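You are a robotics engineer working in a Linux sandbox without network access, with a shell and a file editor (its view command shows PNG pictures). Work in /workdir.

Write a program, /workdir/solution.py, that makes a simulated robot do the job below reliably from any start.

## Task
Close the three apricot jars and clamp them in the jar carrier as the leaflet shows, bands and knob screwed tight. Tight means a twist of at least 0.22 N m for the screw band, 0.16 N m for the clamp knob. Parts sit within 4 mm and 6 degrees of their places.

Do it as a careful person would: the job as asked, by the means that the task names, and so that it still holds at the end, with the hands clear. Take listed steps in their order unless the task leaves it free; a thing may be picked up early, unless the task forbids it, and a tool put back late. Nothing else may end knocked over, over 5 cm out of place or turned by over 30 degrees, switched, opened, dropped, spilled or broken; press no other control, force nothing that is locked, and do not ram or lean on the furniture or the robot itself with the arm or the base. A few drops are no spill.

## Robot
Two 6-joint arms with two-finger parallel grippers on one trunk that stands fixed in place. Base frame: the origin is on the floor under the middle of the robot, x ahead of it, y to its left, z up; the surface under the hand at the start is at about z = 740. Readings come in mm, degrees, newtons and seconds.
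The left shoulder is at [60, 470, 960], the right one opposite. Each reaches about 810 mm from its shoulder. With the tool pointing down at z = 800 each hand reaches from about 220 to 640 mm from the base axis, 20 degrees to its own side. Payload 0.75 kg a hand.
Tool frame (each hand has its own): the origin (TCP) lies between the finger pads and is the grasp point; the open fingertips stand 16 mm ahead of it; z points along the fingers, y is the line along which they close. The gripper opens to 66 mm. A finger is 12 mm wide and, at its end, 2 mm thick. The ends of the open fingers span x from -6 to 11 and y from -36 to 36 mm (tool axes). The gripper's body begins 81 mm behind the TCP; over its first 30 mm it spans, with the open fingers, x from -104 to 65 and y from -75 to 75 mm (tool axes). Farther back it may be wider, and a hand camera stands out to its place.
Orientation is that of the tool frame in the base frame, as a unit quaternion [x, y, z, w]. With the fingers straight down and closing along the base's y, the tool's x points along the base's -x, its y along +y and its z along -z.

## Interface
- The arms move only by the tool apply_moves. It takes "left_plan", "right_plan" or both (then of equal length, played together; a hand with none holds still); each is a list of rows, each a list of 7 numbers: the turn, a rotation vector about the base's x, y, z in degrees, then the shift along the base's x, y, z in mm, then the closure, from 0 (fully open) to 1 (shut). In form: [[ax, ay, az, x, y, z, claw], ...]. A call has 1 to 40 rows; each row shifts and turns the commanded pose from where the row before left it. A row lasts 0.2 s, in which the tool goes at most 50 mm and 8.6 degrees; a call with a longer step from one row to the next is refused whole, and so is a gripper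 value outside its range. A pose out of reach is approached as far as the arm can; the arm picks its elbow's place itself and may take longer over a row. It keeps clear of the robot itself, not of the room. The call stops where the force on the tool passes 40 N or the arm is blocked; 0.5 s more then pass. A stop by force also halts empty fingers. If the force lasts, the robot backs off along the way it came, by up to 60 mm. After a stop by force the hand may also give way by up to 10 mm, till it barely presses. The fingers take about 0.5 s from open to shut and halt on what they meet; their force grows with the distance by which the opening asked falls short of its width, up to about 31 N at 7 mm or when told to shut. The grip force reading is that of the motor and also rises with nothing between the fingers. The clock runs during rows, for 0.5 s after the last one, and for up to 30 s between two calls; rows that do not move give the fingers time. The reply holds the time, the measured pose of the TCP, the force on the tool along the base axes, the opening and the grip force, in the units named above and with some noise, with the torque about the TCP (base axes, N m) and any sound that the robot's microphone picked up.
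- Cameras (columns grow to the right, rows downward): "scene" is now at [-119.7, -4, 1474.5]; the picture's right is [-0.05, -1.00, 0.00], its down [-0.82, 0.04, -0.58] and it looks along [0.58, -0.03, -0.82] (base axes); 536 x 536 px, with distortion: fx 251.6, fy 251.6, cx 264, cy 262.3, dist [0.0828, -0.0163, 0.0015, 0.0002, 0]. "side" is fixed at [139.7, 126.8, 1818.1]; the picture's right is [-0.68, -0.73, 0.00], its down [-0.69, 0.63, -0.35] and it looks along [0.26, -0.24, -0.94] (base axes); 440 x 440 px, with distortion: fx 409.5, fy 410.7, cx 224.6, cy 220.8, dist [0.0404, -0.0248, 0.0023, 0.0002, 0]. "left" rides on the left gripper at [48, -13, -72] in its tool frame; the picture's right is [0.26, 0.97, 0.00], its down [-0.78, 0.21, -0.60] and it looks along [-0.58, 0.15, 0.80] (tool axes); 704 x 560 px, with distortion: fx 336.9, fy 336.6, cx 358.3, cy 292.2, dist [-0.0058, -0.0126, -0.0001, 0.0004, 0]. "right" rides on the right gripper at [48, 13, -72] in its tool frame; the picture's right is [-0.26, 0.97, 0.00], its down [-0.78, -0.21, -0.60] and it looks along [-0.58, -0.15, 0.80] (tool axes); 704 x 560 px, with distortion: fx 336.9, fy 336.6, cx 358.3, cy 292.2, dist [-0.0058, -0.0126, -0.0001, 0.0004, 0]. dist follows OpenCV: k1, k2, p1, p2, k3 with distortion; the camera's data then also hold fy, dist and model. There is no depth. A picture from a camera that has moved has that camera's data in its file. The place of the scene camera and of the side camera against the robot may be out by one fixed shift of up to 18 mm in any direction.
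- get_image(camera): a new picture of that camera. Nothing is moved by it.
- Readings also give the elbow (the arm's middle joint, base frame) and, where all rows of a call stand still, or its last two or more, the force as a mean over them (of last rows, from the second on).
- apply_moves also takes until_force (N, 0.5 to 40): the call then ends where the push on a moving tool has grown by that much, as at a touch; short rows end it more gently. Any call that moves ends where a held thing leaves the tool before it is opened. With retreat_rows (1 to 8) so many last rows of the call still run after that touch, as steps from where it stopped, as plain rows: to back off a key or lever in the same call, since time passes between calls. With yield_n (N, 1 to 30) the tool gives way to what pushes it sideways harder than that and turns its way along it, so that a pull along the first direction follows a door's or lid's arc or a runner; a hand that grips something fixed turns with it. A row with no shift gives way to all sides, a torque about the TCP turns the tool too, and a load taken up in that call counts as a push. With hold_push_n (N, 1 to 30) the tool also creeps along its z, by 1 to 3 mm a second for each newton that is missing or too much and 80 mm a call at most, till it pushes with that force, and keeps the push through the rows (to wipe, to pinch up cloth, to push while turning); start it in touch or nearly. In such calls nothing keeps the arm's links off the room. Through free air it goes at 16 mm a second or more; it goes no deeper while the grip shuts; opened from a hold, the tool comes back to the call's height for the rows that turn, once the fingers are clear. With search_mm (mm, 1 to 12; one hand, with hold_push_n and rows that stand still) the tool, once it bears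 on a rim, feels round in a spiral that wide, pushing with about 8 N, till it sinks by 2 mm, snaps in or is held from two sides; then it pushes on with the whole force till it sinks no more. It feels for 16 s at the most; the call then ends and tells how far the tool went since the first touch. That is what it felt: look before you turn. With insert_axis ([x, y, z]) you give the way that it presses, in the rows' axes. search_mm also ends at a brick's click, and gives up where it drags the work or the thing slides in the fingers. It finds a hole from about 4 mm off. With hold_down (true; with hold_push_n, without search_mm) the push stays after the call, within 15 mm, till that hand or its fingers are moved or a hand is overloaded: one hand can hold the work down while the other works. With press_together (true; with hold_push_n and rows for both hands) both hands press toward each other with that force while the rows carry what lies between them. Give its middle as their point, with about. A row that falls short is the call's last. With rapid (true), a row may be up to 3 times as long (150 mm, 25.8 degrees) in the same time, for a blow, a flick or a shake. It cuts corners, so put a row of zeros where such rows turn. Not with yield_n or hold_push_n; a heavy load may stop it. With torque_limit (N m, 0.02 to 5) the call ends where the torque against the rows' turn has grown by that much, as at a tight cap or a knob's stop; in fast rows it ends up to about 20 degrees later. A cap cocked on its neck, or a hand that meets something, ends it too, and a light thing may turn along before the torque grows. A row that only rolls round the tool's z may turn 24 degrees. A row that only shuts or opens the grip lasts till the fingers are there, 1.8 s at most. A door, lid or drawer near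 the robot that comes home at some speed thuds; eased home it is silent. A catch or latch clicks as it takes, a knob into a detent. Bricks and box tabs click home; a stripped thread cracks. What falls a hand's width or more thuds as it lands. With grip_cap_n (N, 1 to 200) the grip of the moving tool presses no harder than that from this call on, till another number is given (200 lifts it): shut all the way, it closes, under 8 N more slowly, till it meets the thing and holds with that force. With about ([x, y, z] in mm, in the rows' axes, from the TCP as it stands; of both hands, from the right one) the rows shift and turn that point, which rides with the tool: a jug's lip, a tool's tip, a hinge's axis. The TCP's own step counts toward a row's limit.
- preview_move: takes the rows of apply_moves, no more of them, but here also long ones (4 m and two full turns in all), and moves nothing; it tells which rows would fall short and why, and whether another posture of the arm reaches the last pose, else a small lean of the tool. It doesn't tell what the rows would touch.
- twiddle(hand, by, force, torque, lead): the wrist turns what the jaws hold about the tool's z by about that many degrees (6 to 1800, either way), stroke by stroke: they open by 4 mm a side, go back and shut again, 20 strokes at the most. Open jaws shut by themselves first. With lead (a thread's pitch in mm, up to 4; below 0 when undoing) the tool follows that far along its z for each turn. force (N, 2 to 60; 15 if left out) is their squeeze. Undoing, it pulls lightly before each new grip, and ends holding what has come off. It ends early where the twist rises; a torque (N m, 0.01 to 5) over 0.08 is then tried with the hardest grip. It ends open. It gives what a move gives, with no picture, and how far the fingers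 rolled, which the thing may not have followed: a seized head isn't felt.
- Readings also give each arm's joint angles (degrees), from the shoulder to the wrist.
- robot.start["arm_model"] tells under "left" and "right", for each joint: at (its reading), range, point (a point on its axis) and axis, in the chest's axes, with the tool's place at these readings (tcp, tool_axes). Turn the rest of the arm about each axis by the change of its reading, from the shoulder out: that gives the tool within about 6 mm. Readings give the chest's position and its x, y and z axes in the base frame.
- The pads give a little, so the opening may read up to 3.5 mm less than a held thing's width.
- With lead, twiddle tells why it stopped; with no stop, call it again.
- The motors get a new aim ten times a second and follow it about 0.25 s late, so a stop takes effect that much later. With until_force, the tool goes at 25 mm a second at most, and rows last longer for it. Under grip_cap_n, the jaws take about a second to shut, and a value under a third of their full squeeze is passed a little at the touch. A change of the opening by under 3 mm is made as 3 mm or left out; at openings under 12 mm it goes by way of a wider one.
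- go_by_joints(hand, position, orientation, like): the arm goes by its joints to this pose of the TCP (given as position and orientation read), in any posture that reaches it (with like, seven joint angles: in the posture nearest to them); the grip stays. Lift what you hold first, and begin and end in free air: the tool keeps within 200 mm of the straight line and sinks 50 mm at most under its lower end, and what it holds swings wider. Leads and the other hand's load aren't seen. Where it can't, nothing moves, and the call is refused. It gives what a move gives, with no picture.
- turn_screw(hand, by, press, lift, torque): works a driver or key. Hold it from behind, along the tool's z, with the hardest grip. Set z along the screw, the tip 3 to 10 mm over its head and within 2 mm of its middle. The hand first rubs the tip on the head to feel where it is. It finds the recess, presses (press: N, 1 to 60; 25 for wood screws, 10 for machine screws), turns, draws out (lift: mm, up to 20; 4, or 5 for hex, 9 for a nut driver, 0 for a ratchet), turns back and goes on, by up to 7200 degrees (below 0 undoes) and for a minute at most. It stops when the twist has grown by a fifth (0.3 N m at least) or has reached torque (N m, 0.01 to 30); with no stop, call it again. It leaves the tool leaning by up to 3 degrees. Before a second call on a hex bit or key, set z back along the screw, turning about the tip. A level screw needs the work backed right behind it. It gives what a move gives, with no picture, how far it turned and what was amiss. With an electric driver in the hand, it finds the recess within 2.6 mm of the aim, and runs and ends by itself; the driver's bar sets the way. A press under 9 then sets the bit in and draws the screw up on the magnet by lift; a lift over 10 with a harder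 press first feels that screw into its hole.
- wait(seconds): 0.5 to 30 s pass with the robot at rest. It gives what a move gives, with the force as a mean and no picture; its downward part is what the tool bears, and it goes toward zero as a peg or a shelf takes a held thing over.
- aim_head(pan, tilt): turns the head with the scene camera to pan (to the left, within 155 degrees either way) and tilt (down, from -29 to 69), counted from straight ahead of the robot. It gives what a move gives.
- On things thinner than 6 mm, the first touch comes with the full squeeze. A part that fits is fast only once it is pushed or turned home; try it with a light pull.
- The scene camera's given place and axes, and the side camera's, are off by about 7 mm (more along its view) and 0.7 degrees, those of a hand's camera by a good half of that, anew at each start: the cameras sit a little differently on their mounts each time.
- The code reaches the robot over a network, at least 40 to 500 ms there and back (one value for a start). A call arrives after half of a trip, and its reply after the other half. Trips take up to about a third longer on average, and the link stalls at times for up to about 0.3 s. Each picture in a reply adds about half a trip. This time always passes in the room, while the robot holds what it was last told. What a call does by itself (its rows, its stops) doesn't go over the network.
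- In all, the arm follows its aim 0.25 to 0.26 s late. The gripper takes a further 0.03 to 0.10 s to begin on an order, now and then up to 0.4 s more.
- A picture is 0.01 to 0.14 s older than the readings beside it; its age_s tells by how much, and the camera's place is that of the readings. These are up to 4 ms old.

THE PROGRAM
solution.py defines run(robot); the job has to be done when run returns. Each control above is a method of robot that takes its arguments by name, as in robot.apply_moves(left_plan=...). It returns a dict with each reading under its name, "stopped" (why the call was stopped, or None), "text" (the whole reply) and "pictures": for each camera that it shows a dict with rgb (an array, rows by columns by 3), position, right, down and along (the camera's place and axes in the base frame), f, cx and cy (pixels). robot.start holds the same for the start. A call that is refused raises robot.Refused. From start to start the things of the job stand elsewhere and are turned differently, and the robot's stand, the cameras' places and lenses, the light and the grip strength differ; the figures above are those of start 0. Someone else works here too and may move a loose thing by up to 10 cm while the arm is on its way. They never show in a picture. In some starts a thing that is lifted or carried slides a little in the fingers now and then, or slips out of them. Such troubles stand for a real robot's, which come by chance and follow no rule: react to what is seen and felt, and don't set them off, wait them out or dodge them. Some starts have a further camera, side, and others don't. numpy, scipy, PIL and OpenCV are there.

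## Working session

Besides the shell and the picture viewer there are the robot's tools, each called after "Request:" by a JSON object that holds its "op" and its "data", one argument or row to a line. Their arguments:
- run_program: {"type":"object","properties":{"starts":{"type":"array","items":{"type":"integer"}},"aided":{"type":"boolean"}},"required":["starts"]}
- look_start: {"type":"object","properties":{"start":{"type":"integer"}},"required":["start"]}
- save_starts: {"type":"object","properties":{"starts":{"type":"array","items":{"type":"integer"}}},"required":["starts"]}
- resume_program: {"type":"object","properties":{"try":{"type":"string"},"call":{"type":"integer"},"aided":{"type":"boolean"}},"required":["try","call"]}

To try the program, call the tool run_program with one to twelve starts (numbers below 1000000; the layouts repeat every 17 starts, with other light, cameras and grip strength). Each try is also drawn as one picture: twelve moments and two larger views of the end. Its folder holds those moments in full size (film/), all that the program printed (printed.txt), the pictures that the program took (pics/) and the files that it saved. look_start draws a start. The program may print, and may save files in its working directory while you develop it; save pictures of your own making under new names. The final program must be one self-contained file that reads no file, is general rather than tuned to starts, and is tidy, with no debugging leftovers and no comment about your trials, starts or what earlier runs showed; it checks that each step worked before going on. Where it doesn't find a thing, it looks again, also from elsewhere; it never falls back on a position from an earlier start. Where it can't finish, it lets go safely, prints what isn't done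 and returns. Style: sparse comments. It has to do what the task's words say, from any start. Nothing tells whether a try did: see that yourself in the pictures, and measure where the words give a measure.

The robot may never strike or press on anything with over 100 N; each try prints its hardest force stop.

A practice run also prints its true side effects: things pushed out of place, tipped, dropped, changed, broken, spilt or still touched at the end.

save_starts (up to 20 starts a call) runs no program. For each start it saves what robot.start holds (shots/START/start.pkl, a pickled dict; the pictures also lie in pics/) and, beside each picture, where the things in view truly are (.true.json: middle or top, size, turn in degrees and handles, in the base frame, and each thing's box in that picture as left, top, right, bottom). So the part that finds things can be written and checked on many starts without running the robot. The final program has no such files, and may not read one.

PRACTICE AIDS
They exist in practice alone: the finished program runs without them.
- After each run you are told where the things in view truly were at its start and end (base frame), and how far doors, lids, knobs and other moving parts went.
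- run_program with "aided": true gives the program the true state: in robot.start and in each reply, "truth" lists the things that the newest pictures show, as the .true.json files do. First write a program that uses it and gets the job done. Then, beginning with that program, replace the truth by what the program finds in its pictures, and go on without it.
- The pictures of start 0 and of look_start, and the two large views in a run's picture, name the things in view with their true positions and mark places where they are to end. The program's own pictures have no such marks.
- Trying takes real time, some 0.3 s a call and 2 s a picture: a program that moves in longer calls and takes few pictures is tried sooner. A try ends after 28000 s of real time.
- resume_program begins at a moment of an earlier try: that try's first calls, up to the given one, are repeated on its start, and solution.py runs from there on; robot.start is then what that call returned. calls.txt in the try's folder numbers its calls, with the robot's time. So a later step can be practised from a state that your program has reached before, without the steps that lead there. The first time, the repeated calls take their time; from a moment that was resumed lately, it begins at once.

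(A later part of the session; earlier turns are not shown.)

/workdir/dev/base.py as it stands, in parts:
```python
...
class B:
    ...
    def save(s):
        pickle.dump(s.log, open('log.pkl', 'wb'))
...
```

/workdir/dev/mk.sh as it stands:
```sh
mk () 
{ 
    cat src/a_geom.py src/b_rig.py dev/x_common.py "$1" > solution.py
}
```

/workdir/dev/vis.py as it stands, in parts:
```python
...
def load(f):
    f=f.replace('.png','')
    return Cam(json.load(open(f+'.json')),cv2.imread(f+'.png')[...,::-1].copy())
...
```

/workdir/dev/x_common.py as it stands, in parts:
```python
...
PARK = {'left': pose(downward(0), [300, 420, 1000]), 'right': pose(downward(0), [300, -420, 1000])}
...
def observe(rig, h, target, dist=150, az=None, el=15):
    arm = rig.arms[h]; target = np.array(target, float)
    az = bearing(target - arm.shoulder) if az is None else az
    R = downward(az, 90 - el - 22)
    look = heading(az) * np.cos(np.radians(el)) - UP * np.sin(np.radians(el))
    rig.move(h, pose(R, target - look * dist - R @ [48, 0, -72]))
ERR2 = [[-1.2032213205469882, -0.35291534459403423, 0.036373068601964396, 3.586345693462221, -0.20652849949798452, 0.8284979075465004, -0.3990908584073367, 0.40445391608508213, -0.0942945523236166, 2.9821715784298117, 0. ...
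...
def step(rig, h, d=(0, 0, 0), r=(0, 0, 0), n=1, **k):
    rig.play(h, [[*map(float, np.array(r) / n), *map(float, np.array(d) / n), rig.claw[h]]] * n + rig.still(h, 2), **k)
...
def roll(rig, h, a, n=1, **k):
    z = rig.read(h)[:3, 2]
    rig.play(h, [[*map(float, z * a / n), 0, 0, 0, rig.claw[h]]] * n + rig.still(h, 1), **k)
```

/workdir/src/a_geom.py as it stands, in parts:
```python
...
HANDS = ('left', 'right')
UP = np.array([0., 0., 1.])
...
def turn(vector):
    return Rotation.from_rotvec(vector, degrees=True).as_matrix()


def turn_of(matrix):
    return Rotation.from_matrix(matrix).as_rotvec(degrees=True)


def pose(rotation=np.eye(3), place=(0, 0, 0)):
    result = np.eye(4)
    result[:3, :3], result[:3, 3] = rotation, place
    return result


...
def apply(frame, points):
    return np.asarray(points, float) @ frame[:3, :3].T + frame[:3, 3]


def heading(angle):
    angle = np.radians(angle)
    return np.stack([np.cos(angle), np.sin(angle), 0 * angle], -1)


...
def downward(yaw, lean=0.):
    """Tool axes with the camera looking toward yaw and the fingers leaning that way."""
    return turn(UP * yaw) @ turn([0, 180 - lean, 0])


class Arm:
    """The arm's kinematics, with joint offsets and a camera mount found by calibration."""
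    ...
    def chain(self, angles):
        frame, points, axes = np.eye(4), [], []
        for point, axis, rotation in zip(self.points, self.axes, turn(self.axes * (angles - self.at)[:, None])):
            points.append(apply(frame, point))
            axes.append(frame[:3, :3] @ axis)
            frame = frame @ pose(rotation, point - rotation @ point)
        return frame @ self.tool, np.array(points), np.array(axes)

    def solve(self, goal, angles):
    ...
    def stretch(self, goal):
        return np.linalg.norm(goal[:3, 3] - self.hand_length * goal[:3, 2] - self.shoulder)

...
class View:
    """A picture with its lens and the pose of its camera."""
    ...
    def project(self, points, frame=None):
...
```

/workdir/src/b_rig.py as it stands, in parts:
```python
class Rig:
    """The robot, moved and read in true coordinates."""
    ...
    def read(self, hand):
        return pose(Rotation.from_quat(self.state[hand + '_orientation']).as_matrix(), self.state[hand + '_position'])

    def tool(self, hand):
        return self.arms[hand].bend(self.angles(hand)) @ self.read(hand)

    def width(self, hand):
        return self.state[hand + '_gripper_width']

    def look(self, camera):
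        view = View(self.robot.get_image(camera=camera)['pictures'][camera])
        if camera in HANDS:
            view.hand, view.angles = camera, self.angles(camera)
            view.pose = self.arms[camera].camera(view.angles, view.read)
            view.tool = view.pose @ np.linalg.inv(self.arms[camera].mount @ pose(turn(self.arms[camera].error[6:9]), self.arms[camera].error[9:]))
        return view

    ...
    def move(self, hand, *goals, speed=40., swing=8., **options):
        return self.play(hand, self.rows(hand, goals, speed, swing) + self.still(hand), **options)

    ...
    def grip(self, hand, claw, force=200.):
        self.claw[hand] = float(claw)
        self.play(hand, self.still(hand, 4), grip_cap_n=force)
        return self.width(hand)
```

Request:
{"op": "run_program", "data": {
  "starts": [2,5],
  "aided": true
}}

```text
start 2: the program ran to its end; ended at 290 s after 195 calls; force stops 0; side effects: none; picture: runs/011_start2/film.png
truly, at the start (base frame, mm): jar carrier middle [322.0, -8.0, 806.0], turned -107.0 degrees; apricot jar middle [558.0, 253.0, 785.0], turned -51.0 degrees; sealing lid middle [456.0, -439.0, 746.0], turned 53.0 degrees; apricot jar middle [416.0, 312.0, 785.0], turned -140.0 degrees; sealing lid middle [655.0, -175.0, 746.0], turned -157.0 degrees; apricot jar middle [520.0, 368.0, 785.0], turned -161.0 degrees; sealing lid middle [302.0, -317.0, 746.0], turned -44.0 degrees; clamp star middle [592.0, 21.0, 748.0], turned 115.0 degrees; screw band middle [539.0, -178.0, 750.0], turned 121.0 degrees; screw band middle [724.0, -322.0, 750.0], turned 127.0 degrees; screw band middle [457.0, -276.0, 750.0], turned -89.0 degrees; clamp knob middle [661.0, -418.0, 754.0], turned -81.0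 degrees
truly, at the end (base frame, mm): jar carrier middle [322.0, -8.0, 806.0], turned -107.0 degrees; apricot jar middle [558.0, 253.0, 785.0], turned -51.0 degrees; sealing lid middle [456.0, -439.0, 746.0], turned 53.0 degrees; apricot jar middle [416.0, 312.0, 785.0], turned -140.0 degrees; sealing lid middle [655.0, -175.0, 746.0], turned -157.0 degrees; apricot jar middle [520.0, 368.0, 785.0], turned -161.0 degrees; sealing lid middle [302.0, -317.0, 746.0], turned -44.0 degrees; clamp star middle [592.0, 21.0, 748.0], turned 115.0 degrees; screw band middle [539.0, -178.0, 750.0], turned 121.0 degrees; screw band middle [724.0, -322.0, 750.0], turned 127.0 degrees; screw band middle [457.0, -276.0, 750.0], turned -89.0 degrees; clamp knob middle [661.0, -418.0, 754.0], turned -81.0 degrees

start 5: the program ran to its end; ended at 290 s after 195 calls; force stops 0; side effects: none; picture: runs/011_start5/film.png
truly, at the start (base frame, mm): jar carrier middle [577.0, 112.0, 806.0], turned 66.0 degrees; apricot jar middle [337.0, 467.0, 785.0], turned -132.0 degrees; sealing lid middle [450.0, -72.0, 746.0], turned -22.0 degrees; apricot jar middle [367.0, 336.0, 785.0], turned 13.0 degrees; sealing lid middle [393.0, 185.0, 746.0], turned 74.0 degrees; apricot jar middle [283.0, 122.0, 785.0], turned 30.0 degrees; sealing lid middle [515.0, -342.0, 746.0], turned -110.0 degrees; clamp star middle [607.0, 500.0, 748.0], turned -122.0 degrees; screw band middle [608.0, -271.0, 750.0], turned 3.0 degrees; screw band middle [437.0, -222.0, 750.0], turned 125.0 degrees; screw band middle [287.0, -252.0, 750.0], turned -164.0 degrees; clamp knob middle [608.0, -58.0, 754.0], turned -127.0 degrees
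truly, at the end (base frame, mm): jar carrier middle [577.0, 112.0, 806.0], turned 66.0 degrees; apricot jar middle [337.0, 467.0, 785.0], turned -132.0 degrees; sealing lid middle [450.0, -72.0, 746.0], turned -22.0 degrees; apricot jar middle [367.0, 336.0, 785.0], turned 13.0 degrees; sealing lid middle [393.0, 185.0, 746.0], turned 74.0 degrees; apricot jar middle [283.0, 122.0, 785.0], turned 30.0 degrees; sealing lid middle [515.0, -342.0, 746.0], turned -110.0 degrees; clamp star middle [607.0, 500.0, 748.0], turned -122.0 degrees; screw band middle [608.0, -271.0, 750.0], turned 3.0 degrees; screw band middle [437.0, -222.0, 750.0], turned 125.0 degrees; screw band middle [287.0, -252.0, 750.0], turned -164.0 degrees; clamp knob middle [608.0, -58.0, 754.0], turned -127.0 degrees
```

```bash
cd /workdir; cat > dev/t8.py <<'E'
import pickle,sys
exec(open('src/a_geom.py').read())
np.set_printoptions(precision=3, suppress=True, linewidth=200)
for st in (2,5):
    L=pickle.load(open(f'runs/011_start{st}/log.pkl','rb')); s0=pickle.load(open(f'shots/{st}/start.pkl','rb'))
    for h in HANDS:
        arm=Arm(s0,h); rd=lambda s: pose(Rotation.from_quat(s[h+'_orientation']).as_matrix(), s[h+'_position'])
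        cmd=rd(L[0][2]); D=[]
        print(st,h,L[0][2][h+'_position'],L[0][2][h+'_orientation'],L[1][2][h+'_position'],L[1][2][h+'_orientation'],L[1][2][h+'_contact_force'],L[1][2][h+'_moment'])
        for name,a,s in L[1:]:
            if name=='go_by_joints' and h=='left':
                cmd=pose(Rotation.from_quat(a['orientation']).as_matrix(),a['position']); D0=len(D)
            if h+'_plan' not in a: continue
            for r in a[h+'_plan']: cmd=pose(turn(r[:3])@cmd[:3,:3],cmd[:3,3]+r[3:6])
            q=np.array(s[h+'_joint angles'])[arm.joints]
            T,P,A=arm.chain(q); M=rd(s)
            q=arm.solve(M,q); qc=arm.solve(cmd,q)
            tau=A@np.array(s[h+'_moment'])+np.cross(A,T[:3,3]-P)@np.array(s[h+'_contact_force'])/1000
            D.append(np.r_[qc-q,tau,q,(T-M)[:3,3],q-np.array(s[h+'_joint angles'])[arm.joints]])
        D=np.array(D); np.save(f'tmp/D{st}{h}.npy',D)
        print(' fk err',D[:,18:21].std(0),D[:,18:21].mean(0),D[:,21:].std(0))
        n=D0 if h=='left' else len(D)
        for j in range(6):
            A=np.c_[D[:n,6+j],np.ones(n)]; c=np.linalg.lstsq(A,D[:n,j],rcond=None)[0]
            print(' J',j+1,'dq sd %.2f'%D[:n,j].std(),'tau pct',np.percentile(D[:n,6+j],[3,50,97]),'K %.1f'%(-57.3/c[0]),'off %.2f'%c[1],'res %.3f'%(A@c-D[:n,j]).std(), 'after gbj', (D[n:,j]-c[0]*D[n:,6+j]).mean() if h=='left' else '')
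E
python3 dev/t8.py
```

```text
2 left [283.9, 51.6, 1053.6] [0.003, 1.0, 0.008, -0.004] [283.9, 51.8, 1053.7] [0.003, 1.0, 0.008, -0.004] [-1.8, 3.8, -3.0] [-0.19, -0.1, -0.01]Traceback (most recent call last):
  File "/workdir/dev/t8.py", line 19, in <module>
    D.append(np.r_[qc-q,tau,q,(T-M)[:3,3],q-np.array(s[h+'_joint angles'])[arm.joints]])
                   ~~^~
TypeError: unsupported operand type(s) for -: 'NoneType' and 'float'
```

```bash
cd /workdir; sed -i 's/            tau=A@/            if qc is None or q is None: print("skip",len(D),arm.stretch(cmd),arm.stretch(M)); continue\n            tau=A@/' dev/t8.py; python3 dev/t8.py
```

```text
2 left [283.9, 51.6, 1053.6] [0.003, 1.0, 0.008, -0.004] [283.9, 51.8, 1053.7] [0.003, 1.0, 0.008, -0.004] [-1.8, 3.8, -3.0] [-0.19, -0.1, -0.01]
skip 37 774.6256336322967 318.64902805582415
skip 37 781.1686462775169 318.73444019533514
skip 37 775.4988000582152 322.92075686373136
skip 37 773.3402701313524 323.5187896720471
skip 37 776.4574203042594 322.4483259576514
skip 37 771.0618694508427 323.03881175141476
skip 37 782.439275278166 323.8544931470507
skip 37 781.4601947664573 324.03665517852954
skip 37 769.9757565883314 324.19200393614534
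skip 37 694.8504378698885 570.7952432041388
skip 37 700.529034157763 580.6477706572091
skip 37 697.2851684842421 578.3661093678328
skip 37 699.0066585245442 573.6995612721364
skip 37 705.3571961849086 568.710203164317
skip 37 706.2203887010203 567.4699281374881
skip 37 735.6632418993016 567.7338368809118
skip 37 732.7959226475929 567.4666982156483
skip 37 703.0809926504464 565.8916078451937
skip 37 997.548161703638 564.7994811966333
skip 37 996.85304872156 566.4910085484745
skip 37 994.4114556145205 567.0765087360496
skip 37 992.955721081674 563.1780023823413
skip 37 986.3579835542329 553.460306028656
skip 37 990.362611739471 555.3603047168767
skip 37 997.7474678367557 554.997642094742
skip 37 997.1982898007634 555.5767303674356
skip 37 989.368289236208 555.640996703278
skip 37 892.2877973216652 562.5539878105639
skip 37 894.245459954025 571.1079274824094
skip 37 896.8123347615059 569.5416806070924
skip 37 901.5986458485033 567.1630397680864
skip 37 911.0764169214206 576.7516903772071
skip 37 899.134413963734 571.6941974547544
skip 37 918.1175791872034 571.3994496535245
skip 37 916.3544465959092 571.6409909622755
skip 37 897.010018119343 570.8190712054331
skip 37 768.4611502908559 182.69283205599328
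skip 37 774.0209804209127 182.49771303145712
skip 37 768.2459424955872 178.3483027102702
skip 37 770.5495073176301 184.051785013682
skip 37 762.6416794215377 184.47140648263905
skip 37 766.8054771448597 180.8242835027484
skip 37 750.8105262809976 180.49479249005827
skip 37 752.5485729709717 179.68747239279077
skip 37 768.375951063907 179.25081259076381
skip 37 728.5832666937577 425.1567938409609
skip 37 728.3290401819938 428.93452075150157
skip 37 733.6985455698369 434.5398923967115
skip 37 733.9496632939014 441.44830778827446
skip 37 728.9518294410557 440.3002784849636
skip 37 733.2731601097654 444.93016414290315
skip 37 761.7791122298571 445.1579143115582
skip 37 758.9104919088859 445.24948285853924
skip 37 730.5684672973246 445.27457207230196
skip 37 937.613703957205 422.20237016987323
 fk err [0.231 0.224 0.319] [ 0.135 -0.028 -0.057] [0.04  0.049 0.056 0.397 0.074 0.391]
 J 1 dq sd 10.25 tau pct [-0.768 -0.123  1.158] K 106.0 off -1.04 res 10.244 after gbj 0.04182011949826579
 J 2 dq sd 11.61 tau pct [-0.971  0.519  1.982] K -65.4 off 4.88 res 11.585 after gbj -0.6923764961150818
 J 3 dq sd 19.62 tau pct [-2.909 -0.526  2.856] K -17.5 off -7.48 res 18.501 after gbj 1.97693161278755
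 J 4 dq sd 86.52 tau pct [-0.548 -0.007  0.302] K 3.3 off 9.19 res 86.427 after gbj 0.23842549589019765
 J 5 dq sd 36.28 tau pct [-1.615 -0.041  1.482] K -3896.6 off 13.27 res 36.280 after gbj 0.0003235183212819681
 J 6 dq sd 84.37 tau pct [-0.117 -0.044  0.098] K 3.9 off -0.86 res 84.362 after gbj 0.12965499694510113
2 right [426.6, -282.4, 1024.1] [-0.001, 1.0, -0.004, -0.006] [426.6, -282.3, 1024.1] [-0.001, 1.0, -0.004, -0.006] [-1.1, -0.6, 0.8] [0.01, 0.02, 0.02]
 fk err [0.238 0.278 0.327] [-0.026 -0.172  0.069] [0.044 0.05  0.07  0.131 0.082 0.139]
 J 1 dq sd 14.76 tau pct [-1.241 -0.12   0.585] K 6.4 off -20.75 res 14.103 after gbj 
 J 2 dq sd 18.33 tau pct [-1.201  0.566  2.077] K 81.7 off -0.49 res 18.313 after gbj 
 J 3 dq sd 23.45 tau pct [-4.019 -0.315  3.98 ] K 18.6 off 9.90 res 22.239 after gbj 
 J 4 dq sd 30.39 tau pct [-0.275  0.013  0.323] K 2.9 off 14.50 res 30.253 after gbj 
 J 5 dq sd 31.89 tau pct [-3.076 -0.231  2.888] K -12.8 off 20.45 res 30.982 after gbj 
 J 6 dq sd 47.83 tau pct [-0.099 -0.     0.089] K 1.3 off -113.47 res 47.764 after gbj 
5 left [262.9, 119.7, 1082.2] [0.002, 1.0, 0.004, -0.004] [262.9, 119.7, 1082.2] [0.002, 1.0, 0.004, -0.004] [0.6, 0.8, -0.7] [0.0, 0.12, -0.02]
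skip 37 627.758905324024 551.0140297179946
skip 37 636.4518275870864 559.0150130804394
skip 37 638.9972558504586 564.25539138408
skip 37 638.1746404586399 564.6568602316925
skip 37 634.8678695223334 561.0562996001524
skip 37 634.9888349487331 560.9200968743102
skip 37 639.8531102281058 561.4057345715693
skip 37 639.4843021857795 561.4231813477783
skip 37 634.5295629725798 562.39297748911
skip 37 617.3321057527655 585.1947149540433
skip 37 626.8679080680802 595.111721304911
skip 37 622.9548511532578 592.3393215710619
skip 37 620.1511847397932 589.1417489348033
skip 37 615.9655027254109 583.8714504396063
skip 37 615.6964171768941 583.2839598343921
skip 37 610.3785468505213 582.8328402622303
skip 37 611.0206479692137 583.1722819716389
skip 37 616.207531675982 583.1090105946575
skip 46 619.8705220772946 573.9164374246967
skip 46 627.4751268227452 581.8893610184405
skip 46 623.9910624994369 580.083514881646
skip 46 622.4202735656246 579.308782179883
skip 46 632.4176059963276 587.1171228882324
skip 46 624.7389662165716 581.6816192421306
skip 46 626.106407968864 580.8947200825518
skip 46 626.1141103918839 581.9529699339919
skip 46 624.7540373298468 581.7384090993162
 fk err [0.198 0.248 0.324] [ 0.049 -0.056 -0.216] [0.051 0.041 0.069 0.353 0.087 0.335]
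 J 1 dq sd 9.99 tau pct [-0.936  0.035  0.951] K -72.1 off 1.79 res 9.985 after gbj 0.01881549415919058
 J 2 dq sd 5.28 tau pct [-0.716  0.487  2.523] K 22.9 off 0.84 res 4.749 after gbj -0.5088816038570242
 J 3 dq sd 8.75 tau pct [-3.992  0.139  3.514] K -163.8 off 2.95 res 8.718 after gbj -0.42038418321254334
 J 4 dq sd 54.00 tau pct [-0.392 -0.027  0.301] K 7.0 off 18.63 res 53.974 after gbj 0.3557919166621839
 J 5 dq sd 15.53 tau pct [-2.588 -0.037  1.944] K -173.8 off 9.74 res 15.525 after gbj 0.3879894954940344
 J 6 dq sd 46.09 tau pct [-0.117 -0.012  0.098] K -0.3 off -8.47 res 44.558 after gbj -0.7387260493720716
5 right [335.8, -106.7, 1023.1] [-0.002, 1.0, -0.007, -0.005] [336.1, -106.4, 1023.0] [-0.002, 1.0, -0.006, -0.004] [1.4, 2.4, 2.1] [-0.22, 0.1, 0.0]
 fk err [0.225 0.302 0.313] [ 0.003 -0.161 -0.084] [0.039 0.05  0.07  0.169 0.08  0.173]
 J 1 dq sd 14.78 tau pct [-1.119  0.001  0.608] K 7.9 off -20.07 res 14.423 after gbj 
 J 2 dq sd 18.31 tau pct [-1.341  0.271  2.303] K 21.9 off 0.34 res 18.113 after gbj 
 J 3 dq sd 23.58 tau pct [-4.051 -0.337  4.263] K 33.7 off 9.64 res 23.183 after gbj 
 J 4 dq sd 31.22 tau pct [-0.266  0.003  0.409] K 1.1 off 16.34 res 29.878 after gbj 
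 J 5 dq sd 32.37 tau pct [-3.068 -0.234  2.992] K -21.1 off 20.87 res 32.044 after gbj 
 J 6 dq sd 48.63 tau pct [-0.085 -0.008  0.091] K -0.6 off -113.32 res 48.394 after gbj 
```

```bash
cd /workdir; cat > dev/t8.py <<'E'
import pickle,sys
exec(open('src/a_geom.py').read())
np.set_printoptions(precision=2, suppress=True, linewidth=200)
for st in (5,):
    L=pickle.load(open(f'runs/011_start{st}/log.pkl','rb')); s0=pickle.load(open(f'shots/{st}/start.pkl','rb'))
    for h in ['left']:
        arm=Arm(s0,h); rd=lambda s: pose(Rotation.from_quat(s[h+'_orientation']).as_matrix(), s[h+'_position'])
        cmd=rd(L[0][2]); k=0
        for name,a,s in L[1:]:
            if h+'_plan' not in a: continue
            for r in a[h+'_plan']: cmd=pose(turn(r[:3])@cmd[:3,:3],cmd[:3,3]+r[3:6])
            M=rd(s); k+=1
            if k<42: print(k,len(a[h+'_plan']),(cmd-M)[:3,3],turn_of(cmd[:3,:3]@M[:3,:3].T),s[h+'_contact_force'],np.array(s[h+'_joint angles'])[arm.joints],s['stopped'])
E
python3 dev/t8.py
```

```text
1 9 [ 0.6  0.2 -3.8] [ 0.46 -0.34  0.  ] [8.1, -1.9, 2.9] [ 11.4 -20.3 121.5   0.6  79.2  11.3] None
2 6 [3.09 0.3  0.09] [0.78 0.04 0.48] [-9.2, -0.2, -3.3] [-3.3  6.8 96.4  0.2 76.5 20.4] None
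3 3 [-0.19  0.18  3.03] [ 0.79 -0.68 -0.05] [10.0, -0.1, 1.1] [-1.5  6.8 97.7 -3.2 76.2 23.1] None
4 3 [ 1.19 -1.7   2.21] [ 0.63 -0.74 -0.05] [9.6, 0.3, 1.9] [-1.5  6.8 98.4 -3.  75.9 22.8] None
5 3 [ 3.82 -0.99 -0.4 ] [ 0.62 -0.07 -0.11] [-9.0, 0.0, -3.2] [-0.4  6.8 98.  -4.6 76.3 23.7] None
6 3 [3.59 0.07 2.75] [ 0.55 -0.71  0.3 ] [-4.9, 0.8, -4.3] [-0.7  6.8 97.1 -4.4 77.6 24. ] None
7 3 [1.64 0.6  5.68] [ 0.51 -0.93 -0.11] [5.9, 0.0, -2.3] [-0.1  6.7 97.  -4.9 78.3 25.6] None
8 3 [2.44 1.2  5.28] [ 0.62 -1.23  0.12] [1.7, 0.2, -5.3] [-0.1  6.7 97.  -4.7 78.5 15.4] None
9 2 [2.34 1.3  4.98] [ 0.66 -1.27  0.42] [2.0, 0.1, -2.3] [-0.1  6.7 97.  -4.7 78.5 16. ] None
10 3 [2.24 0.   4.78] [ 0.5  -1.06  0.3 ] [3.2, -0.1, -2.7] [-0.2  6.7 96.9 -4.9 78.5 26.2] None
11 21 [ 2.26 -2.09  1.15] [-1.01 -0.92  0.4 ] [-6.5, 5.3, 1.2] [  44.7    1.2  128.3   95.6   30.8 -162.9] None
12 3 [ 4.1  -0.46  1.49] [-1.19 -1.1   0.55] [-6.4, 3.9, 0.6] [  43.     2.3  127.5   93.8   34.7 -163.2] None
13 3 [ 2.46  1.6  -3.66] [-0.58 -0.49  1.26] [0.2, -0.2, 3.6] [  42.8    2.9  127.6   96.3   34.6 -167. ] None
14 3 [0.32 0.34 5.18] [-1.23 -1.3   0.94] [6.7, -4.3, -3.9] [  44.4    2.8  128.1   96.4   32.1 -168. ] None
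15 3 [ 3.73 -1.49  8.44] [-1.87 -1.55  0.82] [1.1, -2.4, -4.6] [  44.2    2.7  127.8   95.1   33.5 -166.7] None
16 3 [ 4.46 -1.98  0.95] [-1.45 -0.63  0.96] [-6.1, 4.3, 1.3] [  43.1    2.7  127.8   97.6   35.2 -168. ] None
17 3 [ 3.56 -1.68  0.55] [-2.17 -1.73  0.96] [-4.3, 3.3, -2.8] [  42.8    2.9  126.9   95.    35.8 -174.8] None
18 2 [ 2.46 -1.18 -1.05] [-1.65 -0.85  1.18] [-2.3, 2.0, 1.4] [  42.7    2.9  126.9   95.9   35.9 -175.4] None
19 3 [ 0.26 -0.88 -2.55] [-0.69 -0.6   0.78] [0.4, -1.1, 1.7] [  42.7    3.   127.1   97.7   35.6 -166.9] None
20 8 [11.32 67.5  -1.5 ] [-0.23  0.14 33.89] [7.4, -4.8, -3.5] [  45.5   -4.6  136.   118.1   21.  -174.8] None
21 3 [12.7  63.86 -3.89] [-0.09  0.26 33.77] [-3.9, 5.0, 0.8] [  45.5   -3.9  135.4  119.3   20.9 -175.3] None
22 3 [12.9  63.64 -3.7 ] [ 0.61 -0.08 33.46] [-3.9, 7.2, 0.9] [  47.6   -3.8  134.7  119.8   18.4 -174.2] None
23 3 [12.03 64.51 -2.58] [ 0.05 -0.75 33.63] [1.2, 1.1, -0.7] [  48.1   -3.8  134.6  119.8   17.1 -174.9] None
24 3 [13.59 63.89  4.22] [ 0.55 -2.99 33.57] [1.4, -0.4, -5.2] [  49.2   -4.2  133.8  108.4   13.  -161.6] None
25 3 [ 9.63 66.52 -2.11] [-0.83 -2.97 33.69] [6.6, -5.6, -2.5] [  52.    -4.9  134.2  123.3    9.4 -176.1] None
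26 3 [10.93 64.12 -0.11] [-4.32 -7.57 32.06] [1.7, -3.6, -2.7] [  51.6   -5.1  134.3  114.7    9.4 -175.2] None
27 2 [10.43 64.22 -1.01] [-3.73 -7.04 31.99] [3.6, -3.1, -1.2] [  51.6   -5.1  134.2  115.9    9.4 -175.4] None
28 3 [10.33 65.92 -2.81] [ 1.24 -4.46 32.2 ] [4.7, -2.7, -2.0] [  52.2   -5.2  134.2  122.2    8.9 -171.2] None
29 11 [15.12 66.45 -6.19] [28.38 -5.23 14.72] [-9.7, 4.7, -2.6] [ 29.1  15.3  90.6  -0.5  73.7 -23.9] None
30 3 [14.09 66.62 -9.2 ] [28.16 -5.13 15.09] [-3.4, 2.2, 1.0] [ 28.3  15.5  90.6  -0.7  73.4 -23.2] None
31 3 [12.02 65.8  -9.51] [28.25 -5.07 15.02] [-1.6, 1.1, 2.7] [ 28.3  15.7  90.6  -1.3  72.2 -23.4] None
32 3 [11.84 66.85 -1.4 ] [27.23 -6.56 15.59] [10.5, -4.9, 0.2] [ 27.3  15.7  92.4  -1.5  70.2 -26.1] None
33 3 [12.74 67.56 -1.36] [27.58 -6.48 15.78] [8.0, -4.4, 0.7] [ 26.9  15.6  92.5  -1.5  70.1 -26.5] None
34 3 [11.04 66.72 -0.21] [26.93 -6.7  15.92] [11.8, -6.6, 0.6] [ 27.2  14.7  94.1  -1.3  68.9 -26.9] None
35 3 [12.14 67.12 -0.71] [ 25.57 -11.43  15.61] [7.7, -3.9, -0.7] [ 27.2  14.5  94.3  -1.2  68.8 -36.6] None
36 2 [12.74 66.92 -0.61] [ 25.72 -11.29  16.31] [6.8, -3.5, -1.2] [ 27.2  14.5  94.3  -1.   69.  -36.4] None
37 3 [11.24 66.52 -0.91] [27.12 -6.04 15.77] [7.5, -3.5, -1.7] [ 27.2  14.5  94.3  -1.4  68.7 -25.7] None
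38 14 [11.27 65.23 -2.64] [-5.52 29.48 10.63] [-14.3, 8.1, -3.2] [25.6 37.4 60.2 -9.5 54.4 72.5] None
39 3 [11.92 66.76 -2.18] [-5.18 29.33 10.68] [-15.6, 7.1, -2.6] [25.  38.8 56.5 -8.1 58.2 70.8] None
40 3 [10.96 65.06 -2.99] [-6.01 28.6  11.91] [-10.9, 5.4, -0.4] [ 25.4  40.1  53.9 -10.6  61.6  73.3] None
41 3 [11.05 64.23 -2.72] [-6.24 28.14 12.01] [-15.4, 8.0, -2.3] [ 25.8  40.3  53.7 -11.8  61.9  74.4] None
```

```bash
cd /workdir; cat > dev/x4.py <<'E'
def run(robot):
    rig = Rig(robot); rng = np.random.default_rng(3); LOG = []
    keep = lambda s: {k: v for k, v in s.items() if k not in ('pictures', 'text', 'truth')}
    call0 = rig.call
    def call(name, **a):
        s = call0(name, **a); LOG.append((name, a, keep(s))); return s
    rig.call = call
    LOG.append(('start', {}, keep(robot.start)))
    for h in HANDS: rig.move(h, PARK[h])
    for h in HANDS:
        arm = rig.arms[h]; sg = 1 if h == 'left' else -1
        for k in range(8):
            while True:
                az = -sg * rng.uniform(-10, 70); p = arm.shoulder + heading(az) * rng.uniform(300, 600); p[2] = rng.uniform(915, 930)
                g = pose(downward(az, rng.choice([0, 0, 0, 30])) @ turn([0, 0, rng.uniform(-100, 100)]), p)
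                if arm.stretch(g) < 575 and p[0] > 230: break
            rig.call('go_by_joints', hand=h, position=p.tolist(), orientation=Rotation.from_matrix(g[:3, :3]).as_quat().tolist())
            for i in range(8):
                step(rig, h, rng.normal(size=3) * 4, rng.normal(size=3) * 1)
            roll(rig, h, 10, 2); roll(rig, h, -1); roll(rig, h, -10, 2)
        rig.move(h, PARK[h])
    pickle.dump(LOG, open('log.pkl', 'wb'))
E
. dev/mk.sh; mk dev/x4.py
cat > dev/t8.py <<'E'
import pickle,sys
exec(open('src/a_geom.py').read())
np.set_printoptions(precision=2, suppress=True, linewidth=200)
for st in (2,5):
    L=pickle.load(open(f'runs/012_start{st}/log.pkl','rb')); s0=pickle.load(open(f'shots/{st}/start.pkl','rb'))
    for h in HANDS:
        arm=Arm(s0,h); rd=lambda s: pose(Rotation.from_quat(s[h+'_orientation']).as_matrix(), s[h+'_position'])
        cmd=None; D=[]; last=None
        for name,a,s in L[1:]:
            if name=='go_by_joints' and a['hand']==h: cmd=pose(Rotation.from_quat(a['orientation']).as_matrix(),a['position'])
            elif h+'_plan' not in a or cmd is None or len(a[h+'_plan'])>3: continue
            else:
                for r in a[h+'_plan']: cmd=pose(turn(r[:3])@cmd[:3,:3],cmd[:3,3]+r[3:6])
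            q=np.array(s[h+'_joint angles'])[arm.joints]
            T,P,A=arm.chain(q); M=rd(s)
            q=arm.solve(M,q); qc=arm.solve(cmd,q)
            F=np.array(s[h+'_contact_force']); Mo=np.array(s[h+'_moment'])
            if name!='go_by_joints': D.append(np.r_[qc-q,q-last,np.cross(A,T[:3,3]-P)@F/1000,A@Mo,q])
            last=q
        D=np.array(D); np.save(f'tmp/D{st}{h}.npy',D); print(st,h)
        for j in range(6):
            up=D[:,6+j]>.25; dn=D[:,6+j]<-.25
            t=D[:,12+j] if j<3 else D[:,18+j]
            print(' J',j+1,'up n%d %.2f sd %.2f  dn n%d %.2f sd %.2f'%(up.sum(),D[up,j].mean(),D[up,j].std(),dn.sum(),D[dn,j].mean(),D[dn,j].std()),'tau up %.2f %.2f dn %.2f %.2f'%(t[up].mean(),t[up].std(),t[dn].mean(),t[dn].std()),'corr %.2f'%np.corrcoef(t,D[:,j])[0,1])
E
```

```text
(no output)
```

Request:
{"op": "run_program", "data": {
  "starts": [2,5],
  "aided": true
}}

```text
start 2: the program ran to its end; ended at 271 s after 196 calls; force stops 0; side effects: none; picture: runs/012_start2/film.png
truly, at the start (base frame, mm): jar carrier middle [322.0, -8.0, 806.0], turned -107.0 degrees; apricot jar middle [558.0, 253.0, 785.0], turned -51.0 degrees; sealing lid middle [456.0, -439.0, 746.0], turned 53.0 degrees; apricot jar middle [416.0, 312.0, 785.0], turned -140.0 degrees; sealing lid middle [655.0, -175.0, 746.0], turned -157.0 degrees; apricot jar middle [520.0, 368.0, 785.0], turned -161.0 degrees; sealing lid middle [302.0, -317.0, 746.0], turned -44.0 degrees; clamp star middle [592.0, 21.0, 748.0], turned 115.0 degrees; screw band middle [539.0, -178.0, 750.0], turned 121.0 degrees; screw band middle [724.0, -322.0, 750.0], turned 127.0 degrees; screw band middle [457.0, -276.0, 750.0], turned -89.0 degrees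; clamp knob middle [661.0, -418.0, 754.0], turned -81.0 degrees
truly, at the end (base frame, mm): jar carrier middle [322.0, -8.0, 806.0], turned -107.0 degrees; apricot jar middle [558.0, 253.0, 785.0], turned -51.0 degrees; sealing lid middle [456.0, -439.0, 746.0], turned 53.0 degrees; apricot jar middle [416.0, 312.0, 785.0], turned -140.0 degrees; sealing lid middle [655.0, -175.0, 746.0], turned -157.0 degrees; apricot jar middle [520.0, 368.0, 785.0], turned -161.0 degrees; sealing lid middle [302.0, -317.0, 746.0], turned -44.0 degrees; clamp star middle [592.0, 21.0, 748.0], turned 115.0 degrees; screw band middle [539.0, -178.0, 750.0], turned 121.0 degrees; screw band middle [724.0, -322.0, 750.0], turned 127.0 degrees; screw band middle [457.0, -276.0, 750.0], turned -89.0 degrees; clamp knob middle [661.0, -418.0, 754.0], turned -81.0 degrees

start 5: the program ran to its end; ended at 264 s after 196 calls; force stops 0; side effects: none; picture: runs/012_start5/film.png
truly, at the start (base frame, mm): jar carrier middle [577.0, 112.0, 806.0], turned 66.0 degrees; apricot jar middle [337.0, 467.0, 785.0], turned -132.0 degrees; sealing lid middle [450.0, -72.0, 746.0], turned -22.0 degrees; apricot jar middle [367.0, 336.0, 785.0], turned 13.0 degrees; sealing lid middle [393.0, 185.0, 746.0], turned 74.0 degrees; apricot jar middle [283.0, 122.0, 785.0], turned 30.0 degrees; sealing lid middle [515.0, -342.0, 746.0], turned -110.0 degrees; clamp star middle [607.0, 500.0, 748.0], turned -122.0 degrees; screw band middle [608.0, -271.0, 750.0], turned 3.0 degrees; screw band middle [437.0, -222.0, 750.0], turned 125.0 degrees; screw band middle [287.0, -252.0, 750.0], turned -164.0 degrees; clamp knob middle [608.0, -58.0, 754.0], turned -127.0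 degrees
truly, at the end (base frame, mm): jar carrier middle [577.0, 112.0, 806.0], turned 66.0 degrees; apricot jar middle [337.0, 467.0, 785.0], turned -132.0 degrees; sealing lid middle [450.0, -72.0, 746.0], turned -22.0 degrees; apricot jar middle [367.0, 336.0, 785.0], turned 13.0 degrees; sealing lid middle [393.0, 185.0, 746.0], turned 74.0 degrees; apricot jar middle [283.0, 122.0, 785.0], turned 30.0 degrees; sealing lid middle [515.0, -342.0, 746.0], turned -110.0 degrees; clamp star middle [607.0, 500.0, 748.0], turned -122.0 degrees; screw band middle [608.0, -271.0, 750.0], turned 3.0 degrees; screw band middle [437.0, -222.0, 750.0], turned 125.0 degrees; screw band middle [287.0, -252.0, 750.0], turned -164.0 degrees; clamp knob middle [608.0, -58.0, 754.0], turned -127.0 degrees
```

```bash
cd /workdir; python3 dev/t8.py
```

```text
2 left
 J 1 up n30 0.18 sd 0.13  dn n19 -0.16 sd 0.12 tau up -0.11 0.24 dn 0.12 0.25 corr -0.46
 J 2 up n16 -0.31 sd 0.56  dn n17 -1.42 sd 0.34 tau up 0.41 0.87 dn 0.23 0.85 corr 0.08
 J 3 up n23 0.01 sd 0.20  dn n20 -0.89 sd 0.18 tau up -3.39 0.88 dn 3.11 0.71 corr -0.88
 J 4 up n25 0.14 sd 0.22  dn n34 -0.19 sd 0.22 tau up -0.07 0.06 dn 0.08 0.04 corr -0.39
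 J 5 up n35 0.09 sd 0.25  dn n28 -0.22 sd 0.22 tau up -0.16 0.14 dn 0.19 0.10 corr -0.54
 J 6 up n46 0.17 sd 0.27  dn n30 -0.23 sd 0.18 tau up 0.02 0.05 dn -0.02 0.05 corr 0.01
2 right
 J 1 up n17 0.06 sd 0.14  dn n26 -0.12 sd 0.14 tau up -0.12 0.22 dn 0.08 0.26 corr -0.45
 J 2 up n20 -0.19 sd 0.17  dn n15 -1.68 sd 0.42 tau up 0.44 0.98 dn 0.67 0.81 corr -0.26
 J 3 up n24 -0.11 sd 0.16  dn n22 -0.92 sd 0.20 tau up -2.93 0.84 dn 2.91 0.87 corr -0.85
 J 4 up n34 0.18 sd 0.30  dn n27 0.01 sd 0.31 tau up -0.09 0.03 dn 0.08 0.04 corr -0.33
 J 5 up n28 0.18 sd 0.22  dn n29 -0.16 sd 0.21 tau up -0.23 0.10 dn 0.25 0.09 corr -0.60
 J 6 up n29 0.07 sd 0.51  dn n46 -0.19 sd 0.31 tau up 0.01 0.05 dn -0.02 0.04 corr 0.03
5 left
 J 1 up n30 0.11 sd 0.16  dn n20 -0.07 sd 0.09 tau up -0.11 0.26 dn 0.15 0.16 corr -0.39
 J 2 up n16 -0.17 sd 0.15  dn n17 -1.36 sd 0.38 tau up 0.29 0.88 dn 0.19 0.76 corr 0.01
 J 3 up n25 -0.13 sd 0.17  dn n23 -0.90 sd 0.19 tau up -3.11 0.82 dn 2.48 1.12 corr -0.86
 J 4 up n24 0.21 sd 0.20  dn n34 -0.10 sd 0.33 tau up -0.09 0.02 dn 0.07 0.05 corr -0.42
 J 5 up n32 0.21 sd 0.22  dn n31 -0.18 sd 0.17 tau up -0.23 0.14 dn 0.29 0.05 corr -0.62
 J 6 up n45 0.09 sd 0.34  dn n33 -0.20 sd 0.30 tau up 0.02 0.04 dn -0.01 0.05 corr 0.05
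5 right
 J 1 up n17 0.12 sd 0.11  dn n23 -0.08 sd 0.12 tau up -0.19 0.25 dn 0.04 0.26 corr -0.16
 J 2 up n17 -0.26 sd 0.21  dn n14 -1.67 sd 0.47 tau up 0.69 0.91 dn 0.66 0.92 corr -0.22
 J 3 up n23 -0.12 sd 0.17  dn n23 -0.83 sd 0.21 tau up -2.85 0.98 dn 3.32 0.71 corr -0.86
 J 4 up n37 0.07 sd 0.29  dn n25 -0.09 sd 0.25 tau up -0.07 0.04 dn 0.06 0.05 corr -0.32
 J 5 up n25 0.09 sd 0.20  dn n29 -0.13 sd 0.19 tau up -0.18 0.13 dn 0.19 0.12 corr -0.46
 J 6 up n27 0.16 sd 0.26  dn n42 -0.08 sd 0.36 tau up 0.01 0.05 dn -0.02 0.05 corr -0.15
```

```bash
cd /workdir; cat > dev/x4.py <<'E'
def run(robot):
    rig = Rig(robot)
    for h, e in zip(HANDS, ERR2): rig.arms[h].error = np.array(e)
    for h in HANDS: rig.move(h, PARK[h])
    P = np.array([420, -170, 930.]); V = []
    rig.move('right', pose(downward(30), P))
    observe(rig, 'left', P + UP * 70, 260, az=-60, el=0)
    for yaw, c in ((30, 0), (120, 0), (120, .2), (120, 1)):
        rig.claw['right'] = c
        rig.move('right', pose(downward(yaw), P)); rig.grip('right', c); v = rig.look('left'); V.append((v.__dict__, rig.tool('right'), rig.width('right')))
    pickle.dump(V, open('log.pkl', 'wb'))
E
. dev/mk.sh; mk dev/x4.py
cat > dev/t9.py <<'E'
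import pickle,sys
exec(open('src/a_geom.py').read())
V=pickle.load(open(sys.argv[1],'rb')); out=[]
for k,(d,T,w) in enumerate(V):
    v=View.__new__(View); v.__dict__=d; print(w)
    a,b=np.meshgrid(np.arange(-140,140,.4),np.arange(-260,40,.4))
    P=np.stack([a,0*a,b] if k==0 else [0*a,a,b],-1)
    uv=v.project(apply(T,P)).astype(np.float32)
    im=cv2.remap(v.rgb,uv[...,0],uv[...,1],cv2.INTER_CUBIC); im=(255*(im/255.)**.45).astype(np.uint8)[...,::-1].copy()
    for x in range(-140,140,20): cv2.line(im,(int((x+140)/.4),0),(int((x+140)/.4),750),(0,255,255) if x==0 else (120,120,0),1); cv2.putText(im,str(x),(int((x+140)/.4),745),0,.35,(0,0,255))
    for z in range(-260,40,20): cv2.line(im,(0,int((z+260)/.4)),(700,int((z+260)/.4)),(0,255,255) if z==0 else (120,120,0),1); cv2.putText(im,str(z),(0,int((z+260)/.4)),0,.35,(0,0,255))
    out.append(im)
cv2.imwrite('tmp/m.png',np.hstack([out[0],out[2]]))
E
```

```text
(no output)
```

Request:
{"op": "run_program", "data": {
  "starts": [2],
  "aided": true
}}

```text
start 2: the program ran to its end; ended at 26 s after 16 calls; force stops 0; side effects: none; picture: runs/013_start2/film.png
truly, at the start (base frame, mm): jar carrier middle [322.0, -8.0, 806.0], turned -107.0 degrees; apricot jar middle [558.0, 253.0, 785.0], turned -51.0 degrees; sealing lid middle [456.0, -439.0, 746.0], turned 53.0 degrees; apricot jar middle [416.0, 312.0, 785.0], turned -140.0 degrees; sealing lid middle [655.0, -175.0, 746.0], turned -157.0 degrees; apricot jar middle [520.0, 368.0, 785.0], turned -161.0 degrees; sealing lid middle [302.0, -317.0, 746.0], turned -44.0 degrees; clamp star middle [592.0, 21.0, 748.0], turned 115.0 degrees; screw band middle [539.0, -178.0, 750.0], turned 121.0 degrees; screw band middle [724.0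, -322.0, 750.0], turned 127.0 degrees; screw band middle [457.0, -276.0, 750.0], turned -89.0 degrees; clamp knob middle [661.0, -418.0, 754.0], turned -81.0 degrees
truly, at the end (base frame, mm): jar carrier middle [322.0, -8.0, 806.0], turned -107.0 degrees; apricot jar middle [558.0, 253.0, 785.0], turned -51.0 degrees; sealing lid middle [456.0, -439.0, 746.0], turned 53.0 degrees; apricot jar middle [416.0, 312.0, 785.0], turned -140.0 degrees; sealing lid middle [655.0, -175.0, 746.0], turned -157.0 degrees; apricot jar middle [520.0, 368.0, 785.0], turned -161.0 degrees; sealing lid middle [302.0, -317.0, 746.0], turned -44.0 degrees; clamp star middle [592.0, 21.0, 748.0], turned 115.0 degrees; screw band middle [539.0, -178.0, 750.0], turned 121.0 degrees; screw band middle [724.0, -322.0, 750.0], turned 127.0 degrees; screw band middle [457.0, -276.0, 750.0], turned -89.0 degrees; clamp knob middle [661.0, -418.0, 754.0], turned -81.0 degrees
```

```bash
cd /workdir; python3 dev/t9.py runs/013_start2/log.pkl
```

```text
66.0
66.0
53.0
0.0
```

View /workdir/tmp/m.png

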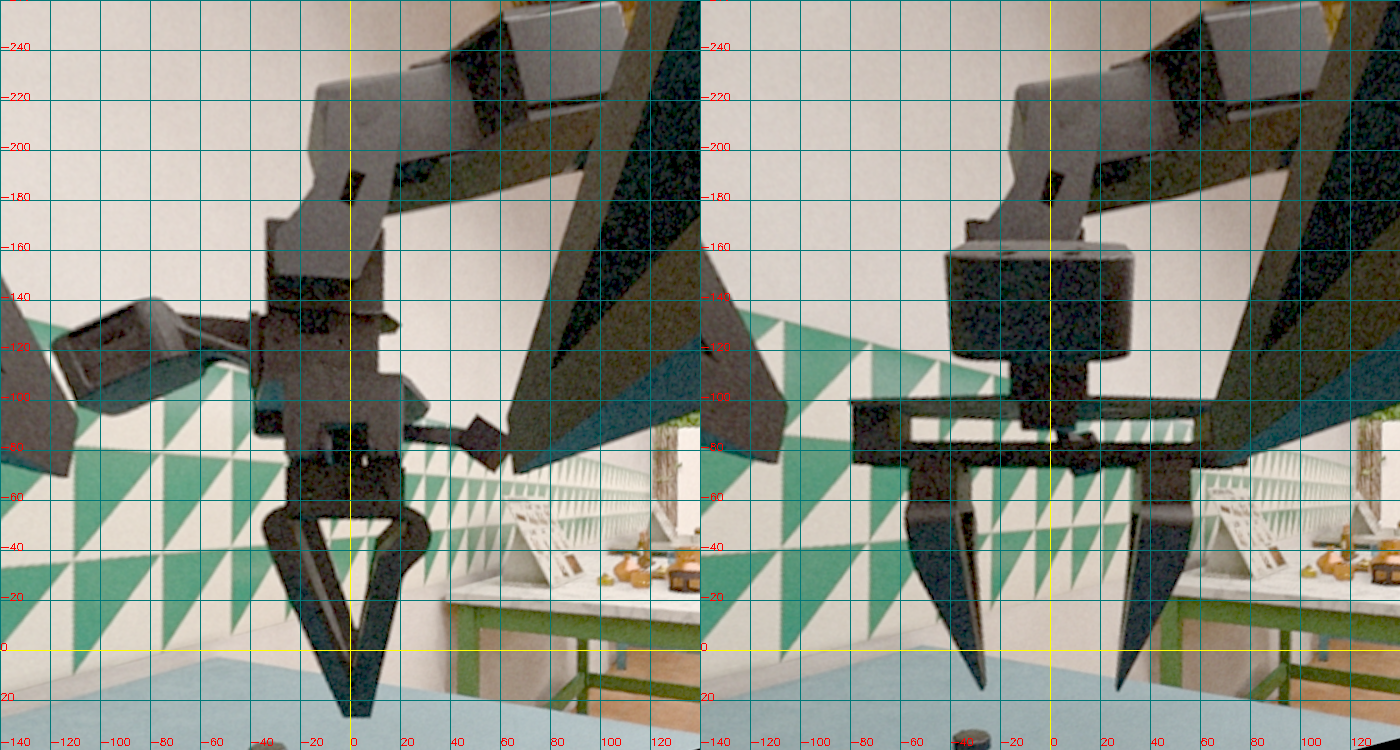

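```bash
cd /workdir; cat > dev/t8.py <<'E'
import pickle,sys
exec(open('src/a_geom.py').read())
np.set_printoptions(precision=3, suppress=True, linewidth=200)
for st in (0,7):
    s0=pickle.load(open(f'shots/{st}/start.pkl','rb'))
    for h in HANDS:
        arm=Arm(s0,h); T,P,A=arm.chain(np.zeros(6))
        print(h, arm.range.tolist(), arm.joints); print(np.c_[P,A]); print(T[:3]); print(apply(np.linalg.inv(T),P[4]))
print(s0['arm_model']['left'])
E
python3 dev/t8.py; cat dev/lay.py | head -40
```

```text
left [[-175.0, 175.0], [-104.0, 70.0], [2.0, 178.0], [-175.0, 175.0], [-105.0, 126.0], [-175.0, 175.0]] [0, 1, 3, 4, 5, 6]
[[  60.194  469.988  912.1      0.       0.      -1.   ]
 [  60.194  469.988  960.1      0.       1.       0.   ]
 [ 119.673  469.989 1260.119    0.       1.       0.   ]
 [ 119.741  469.942 1460.104    0.       0.      -1.   ]
 [ 119.676  469.96  1560.127    0.       1.       0.   ]
 [ 119.667  469.989 1664.845    0.       0.      -1.   ]]
[[   1.       0.001   -0.001  119.641]
 [  -0.001    1.      -0.     469.944]
 [   0.001    0.       1.    1759.86 ]]
[  -0.154    0.004 -199.733]
right [[-175.0, 175.0], [-104.0, 70.0], [2.0, 178.0], [-175.0, 175.0], [-105.0, 126.0], [-175.0, 175.0]] [0, 1, 3, 4, 5, 6]
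[[  60.006 -470.012  912.1      0.       0.       1.   ]
 [  60.006 -470.012  960.1      0.       1.       0.   ]
 [ 119.606 -470.054 1260.1      0.       1.      -0.   ]
 [ 119.605 -470.012 1460.095   -0.      -0.       1.   ]
 [ 119.616 -470.017 1560.029    0.       1.      -0.   ]
 [ 119.582 -470.029 1664.74     0.      -0.       1.   ]]
[[   1.      -0.      -0.001  119.49 ]
 [   0.       1.      -0.    -470.062]
 [   0.001    0.       1.    1759.75 ]]
[  -0.025    0.044 -199.721]
left [[-175.0, 175.0], [-104.0, 70.0], [2.0, 178.0], [-175.0, 175.0], [-105.0, 126.0], [-175.0, 175.0]] [0, 1, 3, 4, 5, 6]
[[  60.1    469.9    912.2      0.       0.      -1.   ]
 [  60.1    469.9    960.2      0.       1.       0.   ]
 [ 119.69   469.88  1260.168    0.       1.      -0.   ]
 [ 119.619  469.872 1460.103   -0.       0.      -1.   ]
 [ 119.671  469.877 1560.156    0.       1.      -0.   ]
 [ 119.683  469.977 1664.869    0.      -0.      -1.   ]]
[[   1.       0.001   -0.001  119.605]
 [  -0.001    1.       0.     469.978]
 [   0.001   -0.       1.    1759.88 ]]
[  -0.096   -0.083 -199.724]
right [[-175.0, 175.0], [-104.0, 70.0], [2.0, 178.0], [-175.0, 175.0], [-105.0, 126.0], [-175.0, 175.0]] [0, 1, 3, 4, 5, 6]
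[[  60.1   -470.1    912.1      0.       0.       1.   ]
 [  60.1   -470.1    960.2      0.       1.       0.   ]
 [ 119.695 -470.095 1260.228    0.       1.       0.   ]
 [ 119.734 -470.054 1460.167    0.       0.       1.   ]
 [ 119.8   -470.099 1560.214   -0.       1.      -0.   ]
 [ 119.858 -470.097 1664.928    0.       0.       1.   ]]
[[   1.      -0.001   -0.001  119.819]
 [   0.001    1.       0.    -470.024]
 [   0.001   -0.       1.    1759.938]]
[  -0.16    -0.062 -199.724]
{'at': [51.74, 16.05, 0.0, 82.89, -0.04, 81.96, 51.48], 'range': [[-175.0, 175.0], [-104.0, 70.0], [0.0, 0.0], [2.0, 178.0], [-175.0, 175.0], [-105.0, 126.0], [-175.0, 175.0]], 'point': [[60.0, 470.0, -48.0], [60.0, 470.0, 0.0], [60.0, 470.0, 0.0], [146.8, 359.9, 271.8], [269.1, 204.8, 240.8], [330.3, 127.2, 225.2], [329.4, 128.6, 120.5]], 'axis': [[0.0, 0.0, -1.0], [0.7852, 0.6192, 0.0], [0.0, 0.0, 0.0], [0.7852, 0.6192, 0.0], [-0.6117, 0.7757, 0.1555], [0.7853, 0.6192, 0.0006], [0.0092, -0.0127, 0.9999]], 'slides': [False, False, False, False, False, False, False], 'tcp': [328.6, 129.8, 25.5], 'tool_axes': [[-1.0, 0.0038, 0.0085], [0.0039, 0.9999, 0.0127], [-0.0084, 0.0127, -0.9999]]}
import json,glob,pickle,numpy as np,cv2
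for i in range(17):
    s=pickle.load(open(f'shots/{i}/start.pkl','rb'))
    T={}
    for f in glob.glob(f'shots/{i}/pics/*.true.json'):
        for t in json.load(open(f))['things']:
            T[(t['name'],tuple(t['centre']))]=t
    print(i,s['left_position'],s['right_position'],s['head pan, tilt'],list(s['pictures']),s['pictures']['scene']['position'])
    for k in sorted(T): print('   ',k[0],k[1],T[k]['size'],T[k]['yaw'],T[k]['tilt'])
ims=[cv2.imread(f'shots/{i}/pics/000_scene.png')[60:360] for i in range(17)]
ims.append(ims[0]*0)
for j in range(2):
    cv2.imwrite(f'tmp/sc{j}.png',np.vstack([np.hstack(ims[9*j+3*r:9*j+3*r+3]) for r in range(3)]))
```

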